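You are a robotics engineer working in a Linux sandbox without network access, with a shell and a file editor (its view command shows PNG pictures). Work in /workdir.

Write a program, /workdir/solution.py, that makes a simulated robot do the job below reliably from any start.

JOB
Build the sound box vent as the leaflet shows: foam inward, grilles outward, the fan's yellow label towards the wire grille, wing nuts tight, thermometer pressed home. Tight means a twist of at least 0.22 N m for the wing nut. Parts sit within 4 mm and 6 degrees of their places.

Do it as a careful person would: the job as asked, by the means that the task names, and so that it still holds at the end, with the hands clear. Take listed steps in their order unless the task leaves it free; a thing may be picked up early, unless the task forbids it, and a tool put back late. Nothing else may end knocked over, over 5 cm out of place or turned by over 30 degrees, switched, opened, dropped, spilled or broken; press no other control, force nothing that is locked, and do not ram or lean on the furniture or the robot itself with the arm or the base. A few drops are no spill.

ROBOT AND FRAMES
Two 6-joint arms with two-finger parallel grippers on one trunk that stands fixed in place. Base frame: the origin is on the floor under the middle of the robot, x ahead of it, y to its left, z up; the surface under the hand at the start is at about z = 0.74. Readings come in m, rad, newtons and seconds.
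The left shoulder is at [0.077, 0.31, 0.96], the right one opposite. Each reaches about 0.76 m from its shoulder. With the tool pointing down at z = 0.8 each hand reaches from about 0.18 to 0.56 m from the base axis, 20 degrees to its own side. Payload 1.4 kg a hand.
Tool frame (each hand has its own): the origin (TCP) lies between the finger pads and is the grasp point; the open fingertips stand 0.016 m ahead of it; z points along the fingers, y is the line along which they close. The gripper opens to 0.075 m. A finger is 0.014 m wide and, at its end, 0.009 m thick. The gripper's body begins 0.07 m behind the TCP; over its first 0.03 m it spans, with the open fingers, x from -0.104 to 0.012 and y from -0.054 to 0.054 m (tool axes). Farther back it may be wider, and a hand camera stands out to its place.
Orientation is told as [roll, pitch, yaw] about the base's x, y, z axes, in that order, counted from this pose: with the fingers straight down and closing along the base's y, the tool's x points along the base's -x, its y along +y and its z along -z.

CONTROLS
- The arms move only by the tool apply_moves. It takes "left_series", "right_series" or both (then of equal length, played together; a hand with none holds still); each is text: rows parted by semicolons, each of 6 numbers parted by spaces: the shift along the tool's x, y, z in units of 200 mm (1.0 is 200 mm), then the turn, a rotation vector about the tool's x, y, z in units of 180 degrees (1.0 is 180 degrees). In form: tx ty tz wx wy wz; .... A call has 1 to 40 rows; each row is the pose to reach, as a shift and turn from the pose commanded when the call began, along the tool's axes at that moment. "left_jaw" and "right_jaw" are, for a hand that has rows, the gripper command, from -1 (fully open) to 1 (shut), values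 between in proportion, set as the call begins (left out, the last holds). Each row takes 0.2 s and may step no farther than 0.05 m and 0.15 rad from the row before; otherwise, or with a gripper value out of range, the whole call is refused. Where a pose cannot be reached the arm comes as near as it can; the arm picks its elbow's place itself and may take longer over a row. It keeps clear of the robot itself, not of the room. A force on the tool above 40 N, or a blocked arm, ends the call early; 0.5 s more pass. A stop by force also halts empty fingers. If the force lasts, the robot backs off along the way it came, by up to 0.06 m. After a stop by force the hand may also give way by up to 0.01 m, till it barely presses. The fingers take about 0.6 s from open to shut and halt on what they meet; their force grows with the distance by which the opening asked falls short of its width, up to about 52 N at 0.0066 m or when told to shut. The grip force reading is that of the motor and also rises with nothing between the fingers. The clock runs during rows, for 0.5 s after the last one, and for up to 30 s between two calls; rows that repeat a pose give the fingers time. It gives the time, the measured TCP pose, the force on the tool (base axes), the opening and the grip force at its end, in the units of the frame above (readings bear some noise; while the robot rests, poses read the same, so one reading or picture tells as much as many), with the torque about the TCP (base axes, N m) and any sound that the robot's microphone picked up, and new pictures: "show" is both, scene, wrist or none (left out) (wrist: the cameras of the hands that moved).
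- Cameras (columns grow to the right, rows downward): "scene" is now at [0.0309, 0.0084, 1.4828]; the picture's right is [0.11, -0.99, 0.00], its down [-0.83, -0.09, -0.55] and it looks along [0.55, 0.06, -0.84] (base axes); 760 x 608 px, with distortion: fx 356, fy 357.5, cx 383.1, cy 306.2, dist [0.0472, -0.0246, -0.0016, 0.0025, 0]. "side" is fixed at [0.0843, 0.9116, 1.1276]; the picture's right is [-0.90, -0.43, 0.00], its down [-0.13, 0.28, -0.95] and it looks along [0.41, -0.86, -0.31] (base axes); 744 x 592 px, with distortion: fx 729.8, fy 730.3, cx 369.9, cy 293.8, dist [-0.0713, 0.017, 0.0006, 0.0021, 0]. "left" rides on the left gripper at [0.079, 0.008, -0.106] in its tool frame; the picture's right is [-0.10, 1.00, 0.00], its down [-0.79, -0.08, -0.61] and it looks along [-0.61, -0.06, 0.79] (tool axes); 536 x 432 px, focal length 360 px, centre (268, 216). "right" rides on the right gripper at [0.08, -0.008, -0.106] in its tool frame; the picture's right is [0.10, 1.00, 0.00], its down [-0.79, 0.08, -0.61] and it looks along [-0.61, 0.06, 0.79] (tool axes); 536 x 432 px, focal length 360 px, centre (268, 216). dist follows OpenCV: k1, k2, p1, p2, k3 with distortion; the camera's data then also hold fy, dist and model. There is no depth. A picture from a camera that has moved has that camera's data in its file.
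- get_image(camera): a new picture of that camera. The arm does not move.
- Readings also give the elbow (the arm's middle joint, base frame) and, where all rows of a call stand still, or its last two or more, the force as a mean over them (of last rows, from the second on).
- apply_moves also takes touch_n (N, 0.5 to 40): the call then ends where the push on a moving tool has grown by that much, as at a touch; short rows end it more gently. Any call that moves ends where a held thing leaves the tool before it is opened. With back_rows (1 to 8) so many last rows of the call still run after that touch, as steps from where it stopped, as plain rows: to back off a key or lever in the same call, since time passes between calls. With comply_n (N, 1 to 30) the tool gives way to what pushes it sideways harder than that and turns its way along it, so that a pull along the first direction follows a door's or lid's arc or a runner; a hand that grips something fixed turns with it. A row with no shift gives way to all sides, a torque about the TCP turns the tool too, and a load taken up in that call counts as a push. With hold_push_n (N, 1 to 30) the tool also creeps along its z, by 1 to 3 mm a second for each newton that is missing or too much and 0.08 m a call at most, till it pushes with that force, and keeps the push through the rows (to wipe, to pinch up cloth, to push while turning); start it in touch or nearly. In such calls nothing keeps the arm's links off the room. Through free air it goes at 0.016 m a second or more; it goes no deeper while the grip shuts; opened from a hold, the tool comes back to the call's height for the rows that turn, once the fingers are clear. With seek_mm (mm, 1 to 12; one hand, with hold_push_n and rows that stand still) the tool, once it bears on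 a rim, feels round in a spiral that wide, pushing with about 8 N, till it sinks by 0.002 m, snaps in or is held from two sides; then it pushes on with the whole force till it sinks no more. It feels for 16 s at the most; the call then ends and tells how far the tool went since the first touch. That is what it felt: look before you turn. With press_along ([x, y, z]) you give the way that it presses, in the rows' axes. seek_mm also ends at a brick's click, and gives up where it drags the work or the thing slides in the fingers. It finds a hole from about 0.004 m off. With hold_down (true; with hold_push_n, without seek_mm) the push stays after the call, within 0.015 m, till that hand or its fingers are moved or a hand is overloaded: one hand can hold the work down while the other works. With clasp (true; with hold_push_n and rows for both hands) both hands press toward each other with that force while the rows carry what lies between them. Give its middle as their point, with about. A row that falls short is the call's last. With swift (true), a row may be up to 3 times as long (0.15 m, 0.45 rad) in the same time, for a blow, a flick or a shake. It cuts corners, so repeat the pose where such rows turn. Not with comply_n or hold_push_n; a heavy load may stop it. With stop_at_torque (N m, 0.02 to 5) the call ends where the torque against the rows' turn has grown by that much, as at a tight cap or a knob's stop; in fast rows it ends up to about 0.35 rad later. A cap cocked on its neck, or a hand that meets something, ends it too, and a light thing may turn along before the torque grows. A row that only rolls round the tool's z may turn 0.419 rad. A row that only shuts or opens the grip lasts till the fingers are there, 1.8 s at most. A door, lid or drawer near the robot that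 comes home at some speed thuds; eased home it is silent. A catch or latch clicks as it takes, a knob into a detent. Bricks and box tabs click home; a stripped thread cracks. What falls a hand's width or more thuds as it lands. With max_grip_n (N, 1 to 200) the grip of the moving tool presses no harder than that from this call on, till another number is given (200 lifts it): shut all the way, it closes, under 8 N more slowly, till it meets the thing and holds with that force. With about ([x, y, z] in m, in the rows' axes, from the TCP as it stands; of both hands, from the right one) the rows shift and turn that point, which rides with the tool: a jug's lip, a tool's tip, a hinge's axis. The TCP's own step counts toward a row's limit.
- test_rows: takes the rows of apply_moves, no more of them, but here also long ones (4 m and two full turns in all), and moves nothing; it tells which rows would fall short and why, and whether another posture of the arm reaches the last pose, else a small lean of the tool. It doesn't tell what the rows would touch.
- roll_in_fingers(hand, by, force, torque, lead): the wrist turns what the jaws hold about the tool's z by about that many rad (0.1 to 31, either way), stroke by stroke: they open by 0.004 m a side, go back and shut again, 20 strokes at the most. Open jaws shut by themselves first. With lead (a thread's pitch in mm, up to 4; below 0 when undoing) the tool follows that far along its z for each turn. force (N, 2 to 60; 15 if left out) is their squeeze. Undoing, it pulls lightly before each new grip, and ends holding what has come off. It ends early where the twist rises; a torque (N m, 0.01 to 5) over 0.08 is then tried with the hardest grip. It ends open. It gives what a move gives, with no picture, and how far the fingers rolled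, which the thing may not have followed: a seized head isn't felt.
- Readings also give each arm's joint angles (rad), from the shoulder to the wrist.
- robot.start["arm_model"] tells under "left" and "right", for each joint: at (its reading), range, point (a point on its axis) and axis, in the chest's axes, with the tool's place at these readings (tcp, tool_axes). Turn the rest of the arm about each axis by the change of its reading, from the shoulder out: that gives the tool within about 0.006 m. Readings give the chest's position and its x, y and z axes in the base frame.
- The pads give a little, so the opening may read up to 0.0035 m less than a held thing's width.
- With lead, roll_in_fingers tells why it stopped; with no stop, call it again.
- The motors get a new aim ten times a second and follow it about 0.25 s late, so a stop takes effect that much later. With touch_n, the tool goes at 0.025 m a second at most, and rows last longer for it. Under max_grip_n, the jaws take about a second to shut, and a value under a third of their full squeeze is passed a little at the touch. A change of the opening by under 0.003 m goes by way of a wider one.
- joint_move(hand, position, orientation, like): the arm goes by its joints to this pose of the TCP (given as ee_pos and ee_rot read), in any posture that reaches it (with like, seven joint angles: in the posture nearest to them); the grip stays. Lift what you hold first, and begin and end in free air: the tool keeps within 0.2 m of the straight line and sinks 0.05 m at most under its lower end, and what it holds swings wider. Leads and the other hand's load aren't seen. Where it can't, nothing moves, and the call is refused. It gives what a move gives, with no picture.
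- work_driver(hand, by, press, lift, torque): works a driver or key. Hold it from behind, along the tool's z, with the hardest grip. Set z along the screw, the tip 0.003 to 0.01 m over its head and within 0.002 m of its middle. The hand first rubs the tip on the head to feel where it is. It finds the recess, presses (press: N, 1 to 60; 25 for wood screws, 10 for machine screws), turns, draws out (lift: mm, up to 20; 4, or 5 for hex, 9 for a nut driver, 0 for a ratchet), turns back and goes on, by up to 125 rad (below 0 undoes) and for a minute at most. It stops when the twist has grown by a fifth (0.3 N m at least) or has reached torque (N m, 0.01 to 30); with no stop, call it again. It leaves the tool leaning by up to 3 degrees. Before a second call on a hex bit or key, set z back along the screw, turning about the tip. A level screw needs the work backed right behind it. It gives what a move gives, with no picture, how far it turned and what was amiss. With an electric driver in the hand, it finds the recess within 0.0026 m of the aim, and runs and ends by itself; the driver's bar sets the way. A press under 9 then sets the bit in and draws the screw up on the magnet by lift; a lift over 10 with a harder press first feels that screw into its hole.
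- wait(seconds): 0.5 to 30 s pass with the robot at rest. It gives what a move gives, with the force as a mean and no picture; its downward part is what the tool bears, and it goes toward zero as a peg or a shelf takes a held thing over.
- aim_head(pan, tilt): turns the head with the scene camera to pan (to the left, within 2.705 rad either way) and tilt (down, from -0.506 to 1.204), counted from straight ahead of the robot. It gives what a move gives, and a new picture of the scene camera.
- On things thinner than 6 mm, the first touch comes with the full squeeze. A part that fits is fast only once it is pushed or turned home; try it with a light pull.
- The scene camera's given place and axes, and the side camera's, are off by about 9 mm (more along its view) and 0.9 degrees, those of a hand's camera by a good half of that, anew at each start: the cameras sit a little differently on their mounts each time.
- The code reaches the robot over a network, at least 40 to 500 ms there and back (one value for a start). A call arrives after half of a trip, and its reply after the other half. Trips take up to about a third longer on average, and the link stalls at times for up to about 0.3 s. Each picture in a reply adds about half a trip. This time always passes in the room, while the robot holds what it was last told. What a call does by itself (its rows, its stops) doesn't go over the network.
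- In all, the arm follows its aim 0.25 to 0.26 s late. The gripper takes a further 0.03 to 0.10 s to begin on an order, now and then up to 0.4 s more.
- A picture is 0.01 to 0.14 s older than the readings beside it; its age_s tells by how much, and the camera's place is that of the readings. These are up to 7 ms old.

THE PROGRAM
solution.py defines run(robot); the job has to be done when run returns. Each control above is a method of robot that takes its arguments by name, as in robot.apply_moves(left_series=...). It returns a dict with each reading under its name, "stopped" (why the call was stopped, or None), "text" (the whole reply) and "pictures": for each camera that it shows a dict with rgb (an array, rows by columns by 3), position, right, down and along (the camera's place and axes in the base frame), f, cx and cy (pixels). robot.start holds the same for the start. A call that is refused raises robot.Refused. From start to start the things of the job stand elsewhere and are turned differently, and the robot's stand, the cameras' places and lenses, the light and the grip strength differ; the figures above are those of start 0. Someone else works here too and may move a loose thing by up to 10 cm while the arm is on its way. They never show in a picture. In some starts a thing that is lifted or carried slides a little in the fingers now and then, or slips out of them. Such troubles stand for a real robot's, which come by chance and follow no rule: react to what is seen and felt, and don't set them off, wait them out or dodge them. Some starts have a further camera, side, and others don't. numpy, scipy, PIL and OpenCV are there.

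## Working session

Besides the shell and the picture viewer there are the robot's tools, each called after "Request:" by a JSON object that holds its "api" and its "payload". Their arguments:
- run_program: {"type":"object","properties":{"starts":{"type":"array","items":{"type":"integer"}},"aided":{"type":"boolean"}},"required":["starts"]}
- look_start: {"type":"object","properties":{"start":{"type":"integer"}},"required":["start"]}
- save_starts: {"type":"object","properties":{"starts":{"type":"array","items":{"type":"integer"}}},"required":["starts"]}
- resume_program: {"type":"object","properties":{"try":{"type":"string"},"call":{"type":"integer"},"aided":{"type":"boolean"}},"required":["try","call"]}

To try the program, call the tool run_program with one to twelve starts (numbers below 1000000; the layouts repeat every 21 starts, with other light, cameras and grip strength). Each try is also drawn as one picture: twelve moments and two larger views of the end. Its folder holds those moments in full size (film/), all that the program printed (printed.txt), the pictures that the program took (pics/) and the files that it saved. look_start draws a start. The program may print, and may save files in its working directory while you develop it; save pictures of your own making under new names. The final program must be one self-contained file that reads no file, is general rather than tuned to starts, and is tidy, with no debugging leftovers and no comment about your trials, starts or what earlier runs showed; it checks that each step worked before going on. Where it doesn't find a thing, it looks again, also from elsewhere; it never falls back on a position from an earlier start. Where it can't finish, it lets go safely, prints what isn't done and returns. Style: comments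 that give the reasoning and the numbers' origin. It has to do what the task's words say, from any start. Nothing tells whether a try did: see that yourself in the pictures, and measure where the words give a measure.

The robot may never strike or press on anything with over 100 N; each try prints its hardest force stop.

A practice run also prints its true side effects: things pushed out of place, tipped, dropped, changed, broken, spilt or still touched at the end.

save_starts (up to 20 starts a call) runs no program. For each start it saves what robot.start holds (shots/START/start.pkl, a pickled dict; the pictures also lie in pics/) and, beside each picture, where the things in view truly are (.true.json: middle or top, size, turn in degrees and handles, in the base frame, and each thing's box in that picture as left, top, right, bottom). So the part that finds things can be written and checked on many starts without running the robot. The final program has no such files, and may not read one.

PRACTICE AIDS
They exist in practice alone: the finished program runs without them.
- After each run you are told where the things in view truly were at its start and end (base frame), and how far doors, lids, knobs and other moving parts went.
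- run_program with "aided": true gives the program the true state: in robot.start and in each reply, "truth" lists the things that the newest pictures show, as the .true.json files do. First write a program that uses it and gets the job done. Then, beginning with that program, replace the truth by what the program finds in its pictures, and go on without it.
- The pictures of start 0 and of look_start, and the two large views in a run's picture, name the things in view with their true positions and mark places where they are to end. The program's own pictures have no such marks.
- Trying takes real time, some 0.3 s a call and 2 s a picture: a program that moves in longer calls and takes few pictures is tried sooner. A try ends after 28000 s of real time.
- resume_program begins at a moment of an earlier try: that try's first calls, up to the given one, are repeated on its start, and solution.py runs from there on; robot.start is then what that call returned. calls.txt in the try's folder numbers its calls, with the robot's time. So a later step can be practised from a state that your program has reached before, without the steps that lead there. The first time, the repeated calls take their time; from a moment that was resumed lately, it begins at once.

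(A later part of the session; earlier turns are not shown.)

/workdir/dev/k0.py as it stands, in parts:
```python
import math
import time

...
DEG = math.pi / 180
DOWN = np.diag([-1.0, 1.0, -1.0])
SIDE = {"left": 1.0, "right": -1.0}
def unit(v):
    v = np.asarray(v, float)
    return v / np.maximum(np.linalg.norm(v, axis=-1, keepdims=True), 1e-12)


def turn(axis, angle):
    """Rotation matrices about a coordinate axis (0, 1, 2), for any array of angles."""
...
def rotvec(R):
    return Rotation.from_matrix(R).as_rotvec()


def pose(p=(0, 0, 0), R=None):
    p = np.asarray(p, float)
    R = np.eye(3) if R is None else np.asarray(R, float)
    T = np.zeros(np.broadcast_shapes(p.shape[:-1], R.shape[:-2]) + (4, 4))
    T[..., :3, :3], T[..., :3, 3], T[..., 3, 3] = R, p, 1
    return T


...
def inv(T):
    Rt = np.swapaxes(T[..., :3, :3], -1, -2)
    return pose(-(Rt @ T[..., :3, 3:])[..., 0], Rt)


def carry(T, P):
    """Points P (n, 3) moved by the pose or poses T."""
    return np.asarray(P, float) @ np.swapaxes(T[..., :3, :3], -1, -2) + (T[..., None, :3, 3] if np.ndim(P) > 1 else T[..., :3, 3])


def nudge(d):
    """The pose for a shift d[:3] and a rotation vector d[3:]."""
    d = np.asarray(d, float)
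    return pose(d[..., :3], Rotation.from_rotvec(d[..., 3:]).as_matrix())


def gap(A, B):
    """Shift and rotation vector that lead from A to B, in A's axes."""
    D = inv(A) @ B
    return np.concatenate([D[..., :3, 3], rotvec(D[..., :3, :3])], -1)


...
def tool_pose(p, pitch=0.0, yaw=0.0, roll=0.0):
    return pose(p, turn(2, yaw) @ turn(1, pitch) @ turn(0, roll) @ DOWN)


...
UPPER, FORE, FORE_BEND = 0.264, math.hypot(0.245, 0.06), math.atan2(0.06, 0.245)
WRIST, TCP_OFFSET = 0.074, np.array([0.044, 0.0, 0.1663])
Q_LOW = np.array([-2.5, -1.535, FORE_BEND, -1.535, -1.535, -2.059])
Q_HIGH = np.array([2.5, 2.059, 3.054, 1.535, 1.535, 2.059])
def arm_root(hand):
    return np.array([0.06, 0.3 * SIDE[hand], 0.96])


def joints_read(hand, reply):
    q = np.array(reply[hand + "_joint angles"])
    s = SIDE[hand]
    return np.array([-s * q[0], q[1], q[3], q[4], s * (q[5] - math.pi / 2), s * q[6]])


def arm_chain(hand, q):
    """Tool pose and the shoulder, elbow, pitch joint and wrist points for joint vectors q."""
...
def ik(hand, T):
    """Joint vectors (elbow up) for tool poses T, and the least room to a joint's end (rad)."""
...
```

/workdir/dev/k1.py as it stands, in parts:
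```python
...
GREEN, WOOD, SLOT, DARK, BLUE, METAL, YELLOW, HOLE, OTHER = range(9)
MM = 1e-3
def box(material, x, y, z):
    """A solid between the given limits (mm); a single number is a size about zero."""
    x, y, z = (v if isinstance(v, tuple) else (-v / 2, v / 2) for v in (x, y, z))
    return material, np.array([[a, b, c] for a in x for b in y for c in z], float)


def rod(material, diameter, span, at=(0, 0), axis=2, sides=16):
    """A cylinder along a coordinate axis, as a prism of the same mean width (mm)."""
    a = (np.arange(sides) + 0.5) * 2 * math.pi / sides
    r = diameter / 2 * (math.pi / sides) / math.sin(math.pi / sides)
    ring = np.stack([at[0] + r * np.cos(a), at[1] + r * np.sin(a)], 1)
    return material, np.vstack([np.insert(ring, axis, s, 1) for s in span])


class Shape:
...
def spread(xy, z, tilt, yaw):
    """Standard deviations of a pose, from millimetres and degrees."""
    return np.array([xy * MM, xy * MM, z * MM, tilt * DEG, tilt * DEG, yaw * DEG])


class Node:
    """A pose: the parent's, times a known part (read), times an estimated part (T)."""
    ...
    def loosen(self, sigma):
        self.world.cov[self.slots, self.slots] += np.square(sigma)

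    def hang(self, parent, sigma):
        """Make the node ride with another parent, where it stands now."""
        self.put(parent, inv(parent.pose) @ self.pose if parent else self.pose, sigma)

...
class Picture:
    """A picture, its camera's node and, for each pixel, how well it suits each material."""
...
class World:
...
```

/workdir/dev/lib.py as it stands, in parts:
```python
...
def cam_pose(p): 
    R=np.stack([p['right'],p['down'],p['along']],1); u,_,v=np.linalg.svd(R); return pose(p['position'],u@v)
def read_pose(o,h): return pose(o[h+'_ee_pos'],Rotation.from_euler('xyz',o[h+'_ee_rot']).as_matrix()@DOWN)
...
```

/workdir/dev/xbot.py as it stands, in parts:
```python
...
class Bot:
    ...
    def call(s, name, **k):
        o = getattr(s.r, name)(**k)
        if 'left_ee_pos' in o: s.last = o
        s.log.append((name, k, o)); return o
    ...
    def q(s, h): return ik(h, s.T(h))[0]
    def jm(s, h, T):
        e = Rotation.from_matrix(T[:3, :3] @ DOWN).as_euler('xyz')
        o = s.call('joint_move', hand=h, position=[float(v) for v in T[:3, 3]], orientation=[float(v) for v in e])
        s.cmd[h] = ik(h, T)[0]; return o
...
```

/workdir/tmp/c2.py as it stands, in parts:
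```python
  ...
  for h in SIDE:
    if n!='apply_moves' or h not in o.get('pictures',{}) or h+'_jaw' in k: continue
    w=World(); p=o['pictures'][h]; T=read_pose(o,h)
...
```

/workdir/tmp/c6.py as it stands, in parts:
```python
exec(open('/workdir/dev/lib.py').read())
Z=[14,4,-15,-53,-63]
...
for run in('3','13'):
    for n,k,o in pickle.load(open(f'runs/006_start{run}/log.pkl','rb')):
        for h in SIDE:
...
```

View /workdir/tmp/a.png

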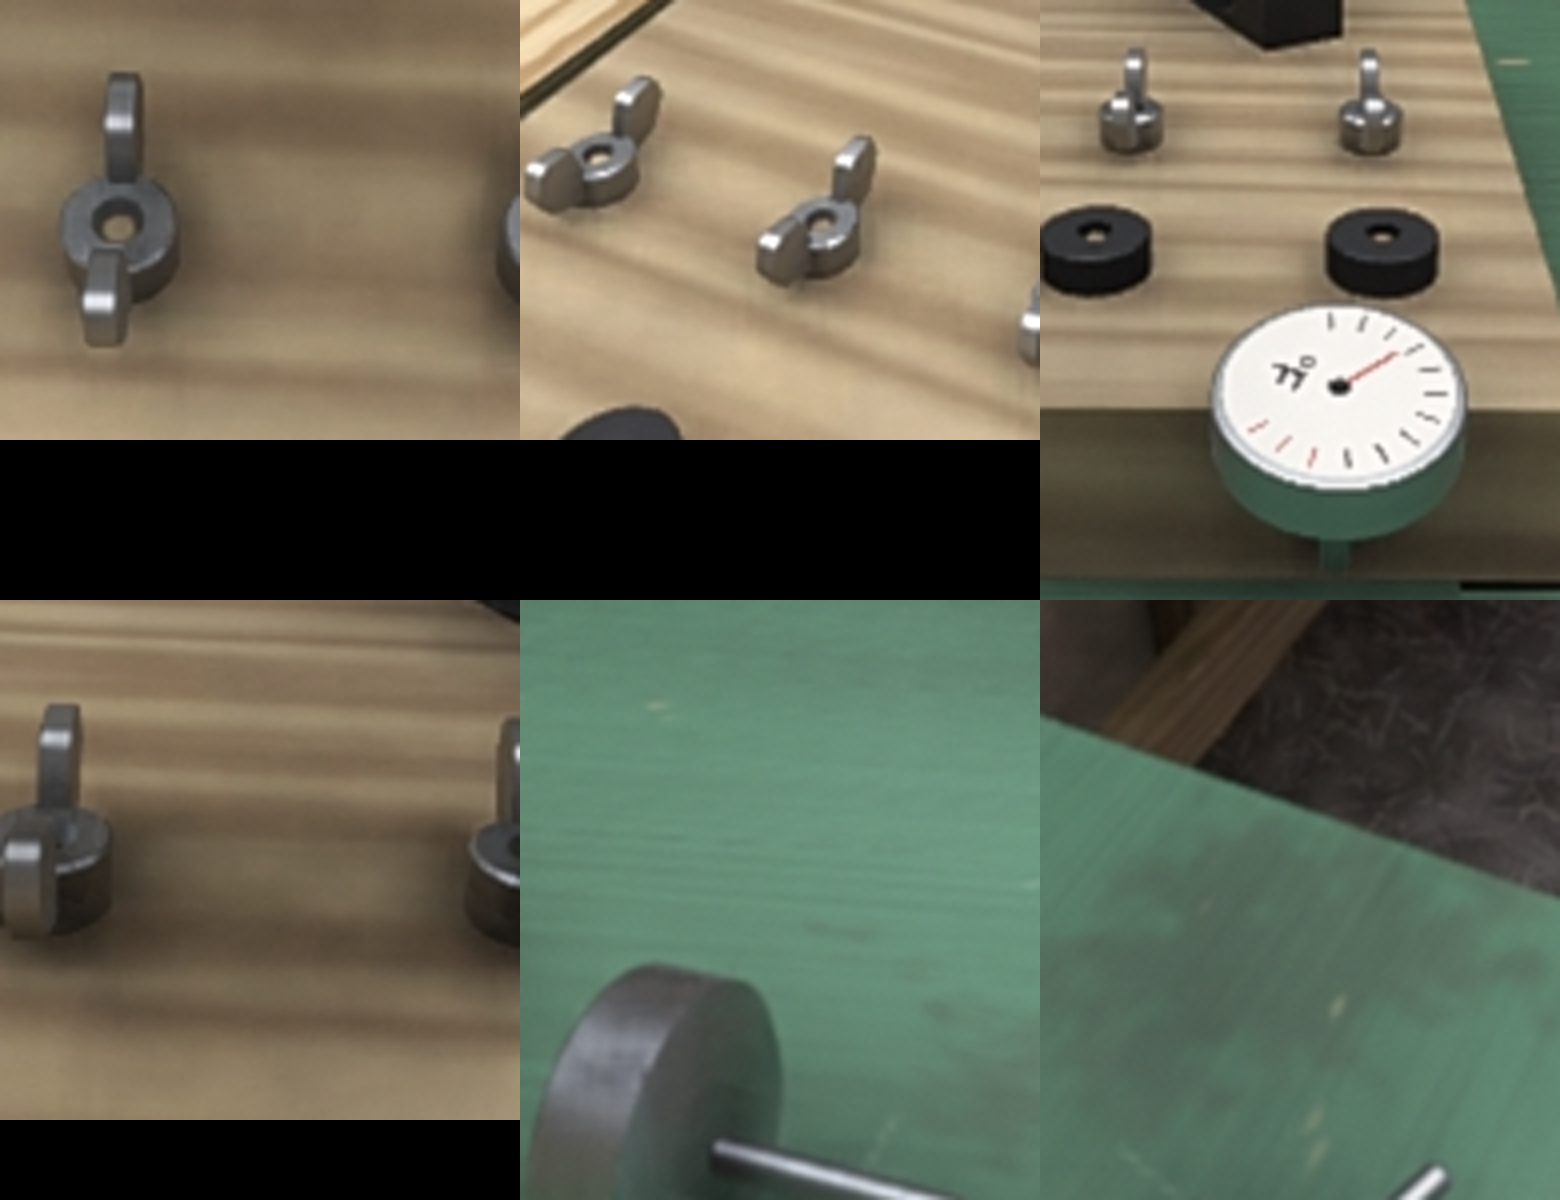

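View /workdir/tmp/b.png

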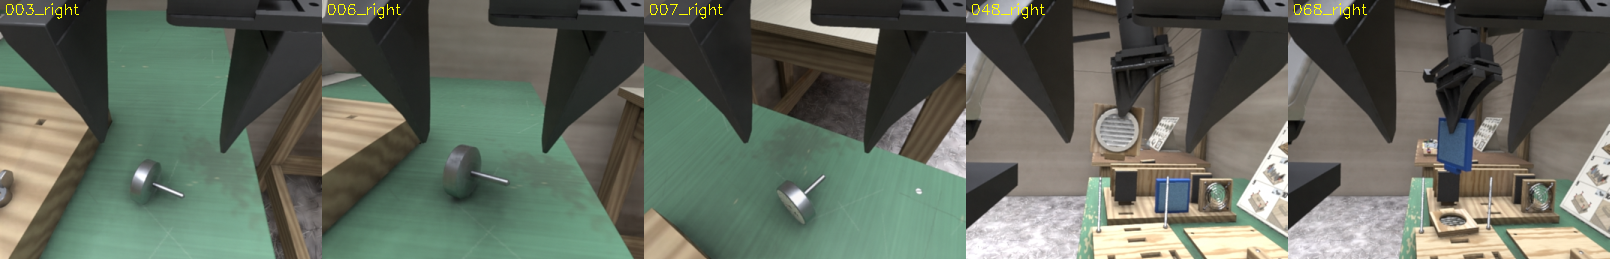

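```bash
cd /workdir && export OMP_NUM_THREADS=1 OPENBLAS_NUM_THREADS=1 && cat > tmp/c7.py <<'E'
exec(open('/workdir/dev/lib.py').read())
def replay(L):
    cmd={h:read_pose(L[0][2],h) for h in SIDE}; last=L[0][2]
    for n,k,o in L[1:]:
        if 'left_ee_pos' not in o: continue
        for h in SIDE:
            if n=='joint_move' and k['hand']==h: cmd[h]=pose(k['position'],Rotation.from_euler('xyz',k['orientation']).as_matrix()@DOWN)
            elif n=='apply_moves' and h+'_series' in k:
                r=np.array(k[h+'_series'].split(';')[-1].split(),float)*np.array([.2]*3+[np.pi]*3); cmd[h]=cmd[h]@nudge(r)
                yield h,ik(h,cmd[h])[0],ik(h,read_pose(o,h))[0],ik(h,read_pose(last,h))[0],o
        last=o
for run in('3','13'):
    D=list(replay(pickle.load(open(f'runs/006_start{run}/log.pkl','rb'))))
    for h in SIDE:
        d=[x for x in D if x[0]==h]; c,q,q0=(np.array([x[i] for x in d]) for i in(1,2,3))
        T,pts=arm_chain(h,q); g=carry(T,[-.044,0,-.09]); ra=np.stack([np.cos(q[:,0]),np.sin(q[:,0]),0*q[:,0]],1)
        lev=[0*q[:,0]]+[((g-pts[:,k])*ra).sum(1) for k in range(3)]+[np.sin(q[:,4]),0*q[:,0]]
        s=''
        for j in range(6):
            m=np.abs(q-q0)[:,j]>2*DEG; dr=np.sign(q-q0)[m,j]; l=lev[j][m]-lev[j][m].mean()
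            A=np.stack([dr,1+0*dr,l,l*dr],1); y=(c-q)[m,j]/DEG; p=np.linalg.lstsq(A,y,rcond=None)[0]
            s+=' | F%.2f b%.2f bl%.1f Fl%.1f sd%.2f'%(*p,(y-A@p).std())
        print(run,h[0],s)
E
python tmp/c7.py; sed -n 1,60p runs/005_start0/printed.txt | cut -c1-150; ls runs/005_start0
```

```text
3 l  | F0.19 b0.03 bl0.0 Fl0.0 sd0.13 | F0.83 b-0.16 bl-1.3 Fl4.3 sd0.14 | F0.91 b-0.24 bl0.3 Fl1.3 sd0.24 | F0.76 b0.09 bl-3.2 Fl2.4 sd0.22 | F0.71 b-0.20 bl1.2 Fl0.7 sd0.18 | F0.80 b-0.01 bl0.0 Fl0.0 sd0.24
3 r  | F0.15 b0.01 bl0.0 Fl0.0 sd0.19 | F1.13 b-0.18 bl-1.1 Fl3.8 sd0.15 | F0.90 b-0.19 bl2.6 Fl-0.7 sd0.23 | F0.74 b0.09 bl-7.3 Fl2.4 sd0.22 | F0.73 b-0.01 bl1.1 Fl0.4 sd0.12 | F1.00 b-0.01 bl0.0 Fl0.0 sd0.38
13 l  | F0.10 b-0.01 bl0.0 Fl0.0 sd0.23 | F1.13 b-0.04 bl-0.3 Fl4.2 sd0.20 | F1.05 b-0.13 bl2.3 Fl-14.6 sd0.31 | F0.74 b0.05 bl-1.6 Fl1.7 sd0.30 | F0.72 b-0.17 bl0.8 Fl0.5 sd0.19 | F0.92 b-0.04 bl0.0 Fl0.0 sd0.28
13 r  | F0.15 b0.03 bl0.0 Fl0.0 sd0.16 | F0.93 b-0.12 bl0.2 Fl6.2 sd0.17 | F0.97 b-0.23 bl-5.8 Fl7.0 sd0.27 | F0.61 b0.01 bl-7.0 Fl8.4 sd0.21 | F0.67 b0.05 bl0.4 Fl-0.0 sd0.21 | F1.04 b0.01 bl0.0 Fl0.0 sd0.23
right cmd [ 0.4  -0.3   0.95] err mm [-2.4  2.1  1.8] deg [ 0.1 -0.4  3. ] None [-3.4, 0.2, -1.3] w 0.075 t 1.3 n 1
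t: 1.3
left_ee_pos: [0.267, 0.4538, 0.9989]
left_ee_rot: [0.0, 0.005, 0.01]
left_wrist_force: [-0.2, 0.6, 0.1]
left_wrist_torque: [-0.01, -0.01, -0.02]
left_grip_width: 0.0748
left_grasp_force: 0.1
left_joint angles: [-0.55, 0.091, 0.0, 1.656, 1.398, 1.574, -0.539]
left_elbow: [0.0973, 0.319, 1.2246]
right_ee_pos: [0.3976, -0.2979, 0.9518]
right_ee_rot: [0.002, -0.007, 0.052]
right_wrist_force: [-3.4, 0.2, -1.3]
right_wrist_torque: [0.02, 0.03, 0.0]
right_grip_width: 0.075
right_grasp_force: 0.1
right_joint angles: [0.01, 0.421, 0.0, 1.424, 1.29, 1.567, -0.042]
right_elbow: [0.1874, -0.2999, 1.2027]
chest position: [-0.0001, 0.0, 0.9601]
chest axes: [[1.0, 0.0001, 0.0], [-0.0001, 1.0, 0.0], [0.0, 0.0, 1.0]]
head pan, tilt: [0.108, 0.99]
right cmd [ 0.4  -0.3   0.95] err mm [-2.3  2.2  1.8] deg [ 0.2 -0.4  0.9] None [-3.2, 0.0, -1.5] w 0.075 t 2.8 n 2
right cmd [ 0.4  -0.3   0.95] err mm [-2.1  2.1  1.9] deg [ 0.2 -0.5  0.8] None [-2.5, 0.1, -1.4] w 0.075 t 5.4 n 3
right cmd [ 0.402 -0.3    0.95 ] err mm [-1.9  1.9  2.2] deg [ 0.2 -0.7  0.8] None [-3.5, 0.5, -1.7] w 0.075 t 6.2 n 4
right cmd [ 0.404 -0.3    0.95 ] err mm [-2.3  2.2  2.9] deg [ 0.2 -0.7  0.8] None [-3.1, 0.1, -1.0] w 0.075 t 6.9 n 5
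right cmd [ 0.406 -0.3    0.95 ] err mm [-2.2  1.9  2.1] deg [ 0.2 -0.6  0.8] None [-4.1, 0.4, -1.5] w 0.075 t 7.7 n 6
right cmd [ 0.408 -0.3    0.95 ] err mm [-2.5  2.2  2.2] deg [ 0.2 -0.7  0.8] None [-4.0, 0.1, -1.4] w 0.075 t 8.4 n 7
right cmd [ 0.41 -0.3   0.95] err mm [-1.5  2.2  3. ] deg [ 0.2 -0.8  0.8] None [-3.8, 0.5, -1.8] w 0.075 t 9.2 n 8
right cmd [ 0.412 -0.3    0.95 ] err mm [-1.9  2.2  2.7] deg [ 0.2 -0.7  0.8] None [-2.8, 0.4, -0.5] w 0.075 t 10.0 n 9
right cmd [ 0.414 -0.3    0.95 ] err mm [-1.3  2.2  2. ] deg [ 0.2 -0.8  0.8] None [-3.2, -0.8, -1.0] w 0.075 t 10.7 n 10
right cmd [ 0.416 -0.3    0.95 ] err mm [-2.1  2.1  3.2] deg [ 0.2 -0.7  0.8] None [-4.5, 0.0, -1.3] w 0.075 t 11.5 n 11
right cmd [ 0.414 -0.3    0.95 ] err mm [0.3 2.  3.2] deg [ 0.2 -0.7  0.8] None [-2.0, 0.4, -0.2] w 0.075 t 12.3 n 12
right cmd [ 0.412 -0.3    0.95 ] err mm [1.3 2.4 2.3] deg [ 0.2 -0.5  0.8] None [2.0, -0.1, 1.1] w 0.075 t 13.0 n 13
right cmd [ 0.41 -0.3   0.95] err mm [2.7 1.8 1.9] deg [ 0.2 -0.3  0.8] None [2.1, -0.2, 1.0] w 0.075 t 13.8 n 14
right cmd [ 0.408 -0.3    0.95 ] err mm [ 0.3  2.  -1.9] deg [0.2 0.7 0.8] None [3.4, -0.5, 1.4] w 0.075 t 14.6 n 15
right cmd [ 0.406 -0.3    0.95 ] err mm [ 0.1  1.8 -5. ] deg [0.2 1.2 0.7] None [3.7, -0.3, 0.4] w 0.075 t 15.3 n 16
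right cmd [ 0.404 -0.3    0.95 ] err mm [ 1.1  1.8 -6. ] deg [0.2 1.3 0.7] None [3.6, 0.2, -0.2] w 0.075 t 16.1 n 17
right cmd [ 0.402 -0.3    0.95 ] err mm [ 0.1  1.6 -5.9] deg [0.2 1.3 0.7] None [3.7, 1.0, -0.3] w 0.075 t 16.9 n 18
right cmd [ 0.4  -0.3   0.95] err mm [ 1.4  1.7 -5.4] deg [0.2 1.2 0.7] None [3.1, -0.3, 0.5] w 0.075 t 17.6 n 19
right cmd [ 0.398 -0.3    0.95 ] err mm [ 0.5  1.7 -5.7] deg [0.2 1.3 0.7] None [3.2, 0.4, 1.2] w 0.075 t 18.4 n 20
right cmd [ 0.396 -0.3    0.95 ] err mm [ 0.   1.6 -6.1] deg [0.2 1.3 0.7] None [2.8, -1.0, 0.4] w 0.075 t 19.2 n 21
right cmd [ 0.394 -0.3    0.95 ] err mm [ 0.7  1.6 -5.1] deg [0.2 1.2 0.7] None [2.9, 0.1, 0.5] w 0.075 t 19.9 n 22
right cmd [ 0.392 -0.3    0.95 ] err mm [ 0.9  1.7 -5.4] deg [0.2 1.3 0.7] None [2.5, 0.6, 1.3] w 0.075 t 20.7 n 23
right cmd [ 0.394 -0.3    0.95 ] err mm [-1.   1.5 -5.6] deg [0.2 1.2 0.7] None [1.4, 0.1, 0.9] w 0.075 t 21.5 n 24
right cmd [ 0.396 -0.3    0.95 ] err mm [-3.3  1.5 -5.7] deg [0.2 1.3 0.7] None [-0.5, 0.6, -0.6] w 0.075 t 22.2 n 25
right cmd [ 0.398 -0.3    0.95 ] err mm [-3.7  1.7 -4.7] deg [0.2 0.9 0.7] None [-1.6, -0.7, -0.7] w 0.075 t 23.0 n 26
right cmd [ 0.4  -0.3   0.95] err mm [-2.4  1.6 -2.2] deg [0.1 0.2 0.7] None [-1.9, -0.2, -0.1] w 0.075 t 23.8 n 27
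right cmd [ 0.4   -0.298  0.95 ] err mm [-2.   0.6 -1.5] deg [0.1 0.1 0.7] None [-3.0, 0.5, -1.1] w 0.075 t 24.5 n 28
right cmd [ 0.4   -0.296  0.95 ] err mm [-2.  -0.4 -1.6] deg [0.1 0.1 0.6] None [-2.2, 0.3, -1.2] w 0.075 t 25.3 n 29
right cmd [ 0.4   -0.294  0.95 ] err mm [-2.  -1.5 -1.4] deg [0.1 0.1 0.4] None [-2.4, -0.4, -1.0] w 0.075 t 26.1 n 30
right cmd [ 0.4   -0.292  0.95 ] err mm [-2.  -1.2 -1.5] deg [0.2 0.1 0.4] None [-1.8, -0.4, -1.7] w 0.075 t 26.8 n 31
right cmd [ 0.4  -0.29  0.95] err mm [-2.  -1.4 -1.2] deg [0.2 0.1 0.4] None [-2.1, -0.5, -1.7] w 0.075 t 27.6 n 32
right cmd [ 0.4   -0.288  0.95 ] err mm [-2.2 -1.4 -1.4] deg [0.2 0.1 0.4] None [-2.3, -0.2, -1.1] w 0.075 t 28.4 n 33
right cmd [ 0.4   -0.286  0.95 ] err mm [-2.1 -1.5 -1.3] deg [0.2 0.1 0.4] None [-2.2, 0.7, -1.0] w 0.075 t 29.1 n 34
right cmd [ 0.4   -0.284  0.95 ] err mm [-1.8 -1.4 -1.1] deg [0.2 0.1 0.4] None [-2.0, -0.9, -0.6] w 0.075 t 29.9 n 35
right cmd [ 0.4   -0.286  0.95 ] err mm [-1.8  0.5 -1.1] deg [0.2 0.1 0.3] None [-2.0, 0.0, -1.3] w 0.075 t 30.7 n 36
right cmd [ 0.4   -0.288  0.95 ] err mm [-1.8  1.6 -1.1] deg [0.2 0.  0.2] None [-2.9, -0.2, -1.3] w 0.075 t 31.4 n 37
right cmd [ 0.4  -0.29  0.95] err mm [-1.9  2.7 -1.1] deg [0.1 0.  0.1] None [-1.9, 0.3, -0.8] w 0.075 t 32.2 n 38
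right cmd [ 0.4   -0.292  0.95 ] err mm [-1.7  3.8 -1.1] deg [0.1 0.  0. ] None [-1.1, 0.7, -0.6] w 0.075 t 33.0 n 39
right cmd [ 0.4   -0.294  0.95 ] err mm [-1.6  3.4 -1.1] deg [ 0.1 -0.  -0.2] None [-2.3, 0.5, -0.6] w 0.075 t 33.7 n 40
calls.txt
film
film.png
log.pkl
pics
printed.txt
solution.py
```

```bash
cd /workdir && python - <<'E'
s=open('dev/k0.py').read()
a=s.index('def joints_read'); b=s.index('def ik(')
s=s[:a]+'''def arm_links(hand, q):
    """Each link's pose on the one before it, and the tool's on the last, for joint vectors q."""
    q = np.asarray(q, float)
    return [pose(arm_root(hand), turn(2, q[..., 0])),
            pose([0.02, 0, 0], turn(1, q[..., 1])),
            pose([0, 0, UPPER], turn(1, q[..., 2] - math.pi / 2 - FORE_BEND)),
            pose([FORE, 0, 0], turn(1, q[..., 3] - math.pi / 2 + FORE_BEND)),
            pose([0, 0, -WRIST], turn(0, q[..., 4])),
            pose([0, 0, 0], turn(2, q[..., 5])),
            pose(DOWN @ TCP_OFFSET, DOWN)]


def chain(hand, q):
    return list(itertools.accumulate(arm_links(hand, q), np.matmul))


def fk(hand, q):
    return chain(hand, q)[-1]


'''+s[b:]
s=s.replace('import math\n','import itertools\nimport math\n').replace("Q_LOW =","JOINT_AXES = [2, 1, 1, 1, 0, 2]\nQ_LOW =")
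open('dev/k0.py','w').write(s)
s=open('dev/k1.py').read()
s=s.replace('''    def hang(self''','''    def fade(self, keep, sigma):
        """Forget part of an error that comes and goes, such as play in the gears."""
        self.T = nudge(keep * gap(np.eye(4), self.T))
        self.world.cov[self.slots, :] *= keep
        self.world.cov[:, self.slots] *= keep
        self.loosen(sigma * math.sqrt(1 - keep ** 2))

    def hang(self''')
open('dev/k1.py','w').write(s)
E
cat > dev/k3.py <<'E'


# ---------------------------------------------------------------------------------------------
# The arms: where they truly are, and how to bring them to a pose in spite of friction.

OPENING = 0.075
# A finger's cross-sections as the hand's camera shows them: height, front, back, inner and outer face (mm).
FINGER = [(15.6, 8.3, -4.2, 0, 0.6), (9.3, 6.1, -11.1, 0, 4.1), (-9.6, 6.6, -27.2, 0.6, 6.7),
          (-49.9, 6.8, -61, 3.1, 23.2)]


def finger_shape(side):
    rings = [np.array([[f, side * i, z], [b, side * i, z], [f, side * o, z], [b, side * (i + o) / 2, z]])
             for z, f, b, i, o in FINGER]
    return Shape(*[(DARK, np.vstack(pair)) for pair in zip(rings, rings[1:])],
                 box(OTHER, (-88, 10), (2 * side, 27 * side), (-69, -48)))


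HAND_SHAPE = Shape(box(OTHER, (-104, 12), 112, (-100, -66)), rod(OTHER, 66, (-200, -100), (-44, 0), sides=8))
LINK_SHAPES = [None, Shape(box(OTHER, 110, 110, (-40, 300))), Shape(box(OTHER, (-40, 280), 84, (-45, 55))),
               Shape(box(OTHER, (-40, 100), 72, (-110, 30))), None, None]
CAMERA_SHAPE = Shape(box(OTHER, 34, 34, (-32, -2)), box(OTHER, 14, (0, 75), (-70, -20)))
# What each joint's reading may be off by, and how far it rests short of its command (degrees).
JOINT_ERROR = np.array([1.6, 0.7, 0.7, 2.5, 2.2, 4.0]) * DEG
FRICTION = np.array([0.33, 1.1, 0.92, 0.72, 0.78, 0.88]) * DEG
PLAY = spread(0.5, 0.5, 0.15, 0.2)
HAND_MOUNT = np.array([3 * MM, 3 * MM, 6.5 * MM, 0.3 * DEG, 0.3 * DEG, 0.3 * DEG])


def camera_pose(data):
    u, _, v = np.linalg.svd(np.stack([data["right"], data["down"], data["along"]], 1))
    return pose(data["position"], u @ v)


def read_pose(reply, hand):
    return pose(reply[hand + "_ee_pos"], Rotation.from_euler("xyz", reply[hand + "_ee_rot"]).as_matrix() @ DOWN)


class Arm:
    def __init__(self, rig, name):
        self.rig, self.name, self.links, world = rig, name, [], rig.world
        for axis, error, shape in zip(JOINT_AXES, JOINT_ERROR, LINK_SHAPES):
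            self.links.append(Node(world, "link", (self.links or [None])[-1], None, np.eye(6)[3 + axis] * error, shape))
        self.hand = Node(world, "hand", self.links[-1], None, PLAY, HAND_SHAPE)
        self.fingers = [Node(world, "finger", self.hand, None, np.eye(6)[1] * 0.2 * MM, finger_shape(s)) for s in (1, -1)]
        self.camera = Node(world, "camera", self.hand, None, HAND_MOUNT, CAMERA_SHAPE)
        start = rig.robot.start
        self.camera.read = inv(read_pose(start, name)) @ camera_pose(start["pictures"][name])
        self.q = ik(name, read_pose(start, name))[0]
        self.command = self.q.copy()
        self.lag = np.array([-FRICTION, FRICTION])
        self.held, self.jaw = None, OPENING
        self.update(start)

    def update(self, reply):
        q = ik(self.name, read_pose(reply, self.name))[0]
        self.hand.fade(math.exp(-0.05 - np.abs(q - self.q).max() / (8 * DEG)), PLAY)
        self.q, self.width = q, reply[self.name + "_grip_width"]
        self.force = np.array(reply[self.name + "_wrist_force"])
        for node, T in zip(self.links + [self.hand], arm_links(self.name, q)):
            node.read = T
        for node, side in zip(self.fingers, (1, -1)):
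            node.read = pose([0, side * self.width / 2, 0])

    @property
    def pose(self):
        return self.hand.pose

    @property
    def offsets(self):
        return np.array([rotvec(link.T[:3, :3])[axis] for link, axis in zip(self.links, JOINT_AXES)])

    def solve(self, T):
        """The joint readings at which the tool truly has the poses T, and the room left to the joints' ends."""
        q = ik(self.name, T @ inv(self.hand.T))
        return q[0] - self.offsets, np.minimum(q[1], ik(self.name, fk(self.name, q[0] - self.offsets))[1])

    def pose_at(self, q):
        return fk(self.name, q + self.offsets) @ self.hand.T

    def lead(self, path):
        """Commands for a joint path: each runs ahead of its joint by the friction in the way it goes."""
        commands, last, ahead = [], self.q, self.command - self.q
        for q in path:
            moves = np.abs(q - last) > 0.04 * DEG
            ahead = np.where(moves, self.lag[(q > last).astype(int), range(6)], ahead)
            last = np.where(moves, q, last)
            commands.append(np.clip(last + ahead, Q_LOW + 0.002, Q_HIGH - 0.002))
        return commands

    def send(self, commands, jaw=None, rest=0, step=0.04, **options):
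        """Play joint commands as rows, split where a row would step too far."""
        path = [self.command]
        for q in commands:
            for count in itertools.count(1):
                part = path[-1] + np.linspace(0, 1, count + 1)[:, None] * (q - path[-1])
                poses = fk(self.name, part)
                steps = gap(poses[:-1], poses[1:])
                if np.linalg.norm(steps[:, :3], axis=1).max() <= step and np.linalg.norm(steps[:, 3:], axis=1).max() <= 0.14:
                    break
            path += list(part[1:])
        path = np.array(path[1:] + path[-1:] * rest)
        if jaw is not None:
            self.jaw = jaw
            options[self.name + "_jaw"] = float(np.clip(1 - 2 * jaw / OPENING, -1, 1))
        for first in range(0, len(path), 40):
            part = path[first:first + 40]
            rows = gap(fk(self.name, self.command), fk(self.name, part)) / np.repeat([0.2, math.pi], 3)
            options[self.name + "_series"] = "; ".join(" ".join("%.6f" % v for v in row) for row in rows)
            reply = self.rig.call("apply_moves", **options)
            self.command = self.q.copy() if reply["stopped"] else part[-1]
            if reply["stopped"]:
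                break
        return reply

    def follow(self, path, learn=True, **options):
        """Move the joints' readings along a path; in free air, learn the friction from where they end."""
        before = self.q
        reply = self.send(self.lead(path), **options)
        if learn and not reply["stopped"]:
            went = self.q - (path[-2] if len(path) > 1 else before)
            for j in np.flatnonzero((np.abs(self.q - before) > 0.05 * DEG) & (went * (self.q - before) > 0)):
                way = int(went[j] > 0)
                change = self.command[j] - self.q[j] - self.lag[way, j]
                self.lag[way, j] += 0.6 * change
                self.lag[1 - way, j] -= 0.1 * change
        return reply


class Rig:
    """The robot and the belief about it and the room."""

    def __init__(self, robot):
        self.robot, self.world = robot, World()
        self.head = Node(self.world, "camera", None, None, 1.8 * HAND_MOUNT)
        self.arms = {name: Arm(self, name) for name in SIDE}

    def call(self, control, **arguments):
        reply = getattr(self.robot, control)(**arguments)
        if "left_ee_pos" in reply:
            for arm in self.arms.values():
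                arm.update(reply)
        return reply

    def picture(self, camera):
        data = self.call("get_image", camera=camera)["pictures"][camera]
        if camera in self.arms:
            return Picture(data, self.arms[camera].camera)
        self.head.read = camera_pose(data)
        return Picture(data, self.head)
E
cat > dev/xlog.py <<'E'


# ---- development only ----
import pickle
np.set_printoptions(suppress=True, linewidth=200, precision=2)
def say(*a):
    with open('out.txt', 'a') as f: print(*a, file=f)
class Logged:
    def __init__(s, robot):
        s.r = robot; s.start = robot.start; s.log = [('start', {}, robot.start)]; s.Refused = robot.Refused
    def __getattr__(s, name):
        def f(**k):
            o = getattr(s.r, name)(**k); s.log.append((name, k, o)); return o
        return f
    def save(s): pickle.dump(s.log, open('log.pkl', 'wb'))
    def truth(s, name, o=None): return [t for t in (o or s.start)['truth'] if t['name'] == name]
E
cat > dev/e5.py <<'E'
def run(robot):
    R = Logged(robot); rig = Rig(R)
    try:
        for h, a in rig.arms.items():
            s = SIDE[h]
            a.follow([ik(h, pose([0, 0, max(0, .97 - a.pose[2, 3])]) @ a.pose)[0], ik(h, tool_pose([.25, .48 * s, 1.02], -.1, .5 * s))[0]], jaw=.075)
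        rig.call('aim_head', pan=0., tilt=.95)
        F = np.array(R.truth('vent floor')[0]['centre'])
        for h, a in rig.arms.items():
            s = SIDE[h]
            for aim, pitch, yaw in (([F[0] + .02, F[1] + .03 * s, .76], 5, -35 * s), ([F[0] + .2, F[1] + .1 * s, .76], -25, -15 * s), ([.47, F[1] + .32 * s, .78], 5, 0), ([.6, F[1] + .4 * s, .78], -15, 20 * s)):
                Rm = tool_pose([0, 0, 0], pitch * DEG, yaw * DEG)[:3, :3]
                for d in (.38, .36, .34, .32):
                    T = pose(np.array(aim) - Rm @ unit([-.45, 0, .9]) * d - Rm @ [.079, 0, -.106], Rm)
                    q, room = ik(h, T)
                    if room > .05 and T[2, 3] > .915: break
                else: say('skip', h, aim); continue
                a.follow([q]); e0 = gap(fk(h, q), fk(h, a.q)); out = [e0[:3] * 1e3]
                if yaw == 0:
                    for i in range(4):
                        a.follow([q]); out.append(gap(fk(h, q), fk(h, a.q))[:3] * 1e3)
                    for i in range(3):
                        q = ik(h, pose([0, 0, -.004]) @ fk(h, q))[0]; a.follow([q]); out.append(gap(fk(h, q), fk(h, a.q))[:3] * 1e3)
                    say(h, *[o.round(1) for o in out], (a.lag / DEG).ravel())
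                rig.picture(h)
            a.follow([ik(h, tool_pose([.25, .48 * s, 1.02], -.1, .5 * s))[0]])
    finally: R.save()
E
cat dev/k0.py dev/k1.py dev/k3.py dev/xlog.py dev/e5.py > solution.py && python -c "import solution"
```

```text
(no output)
```

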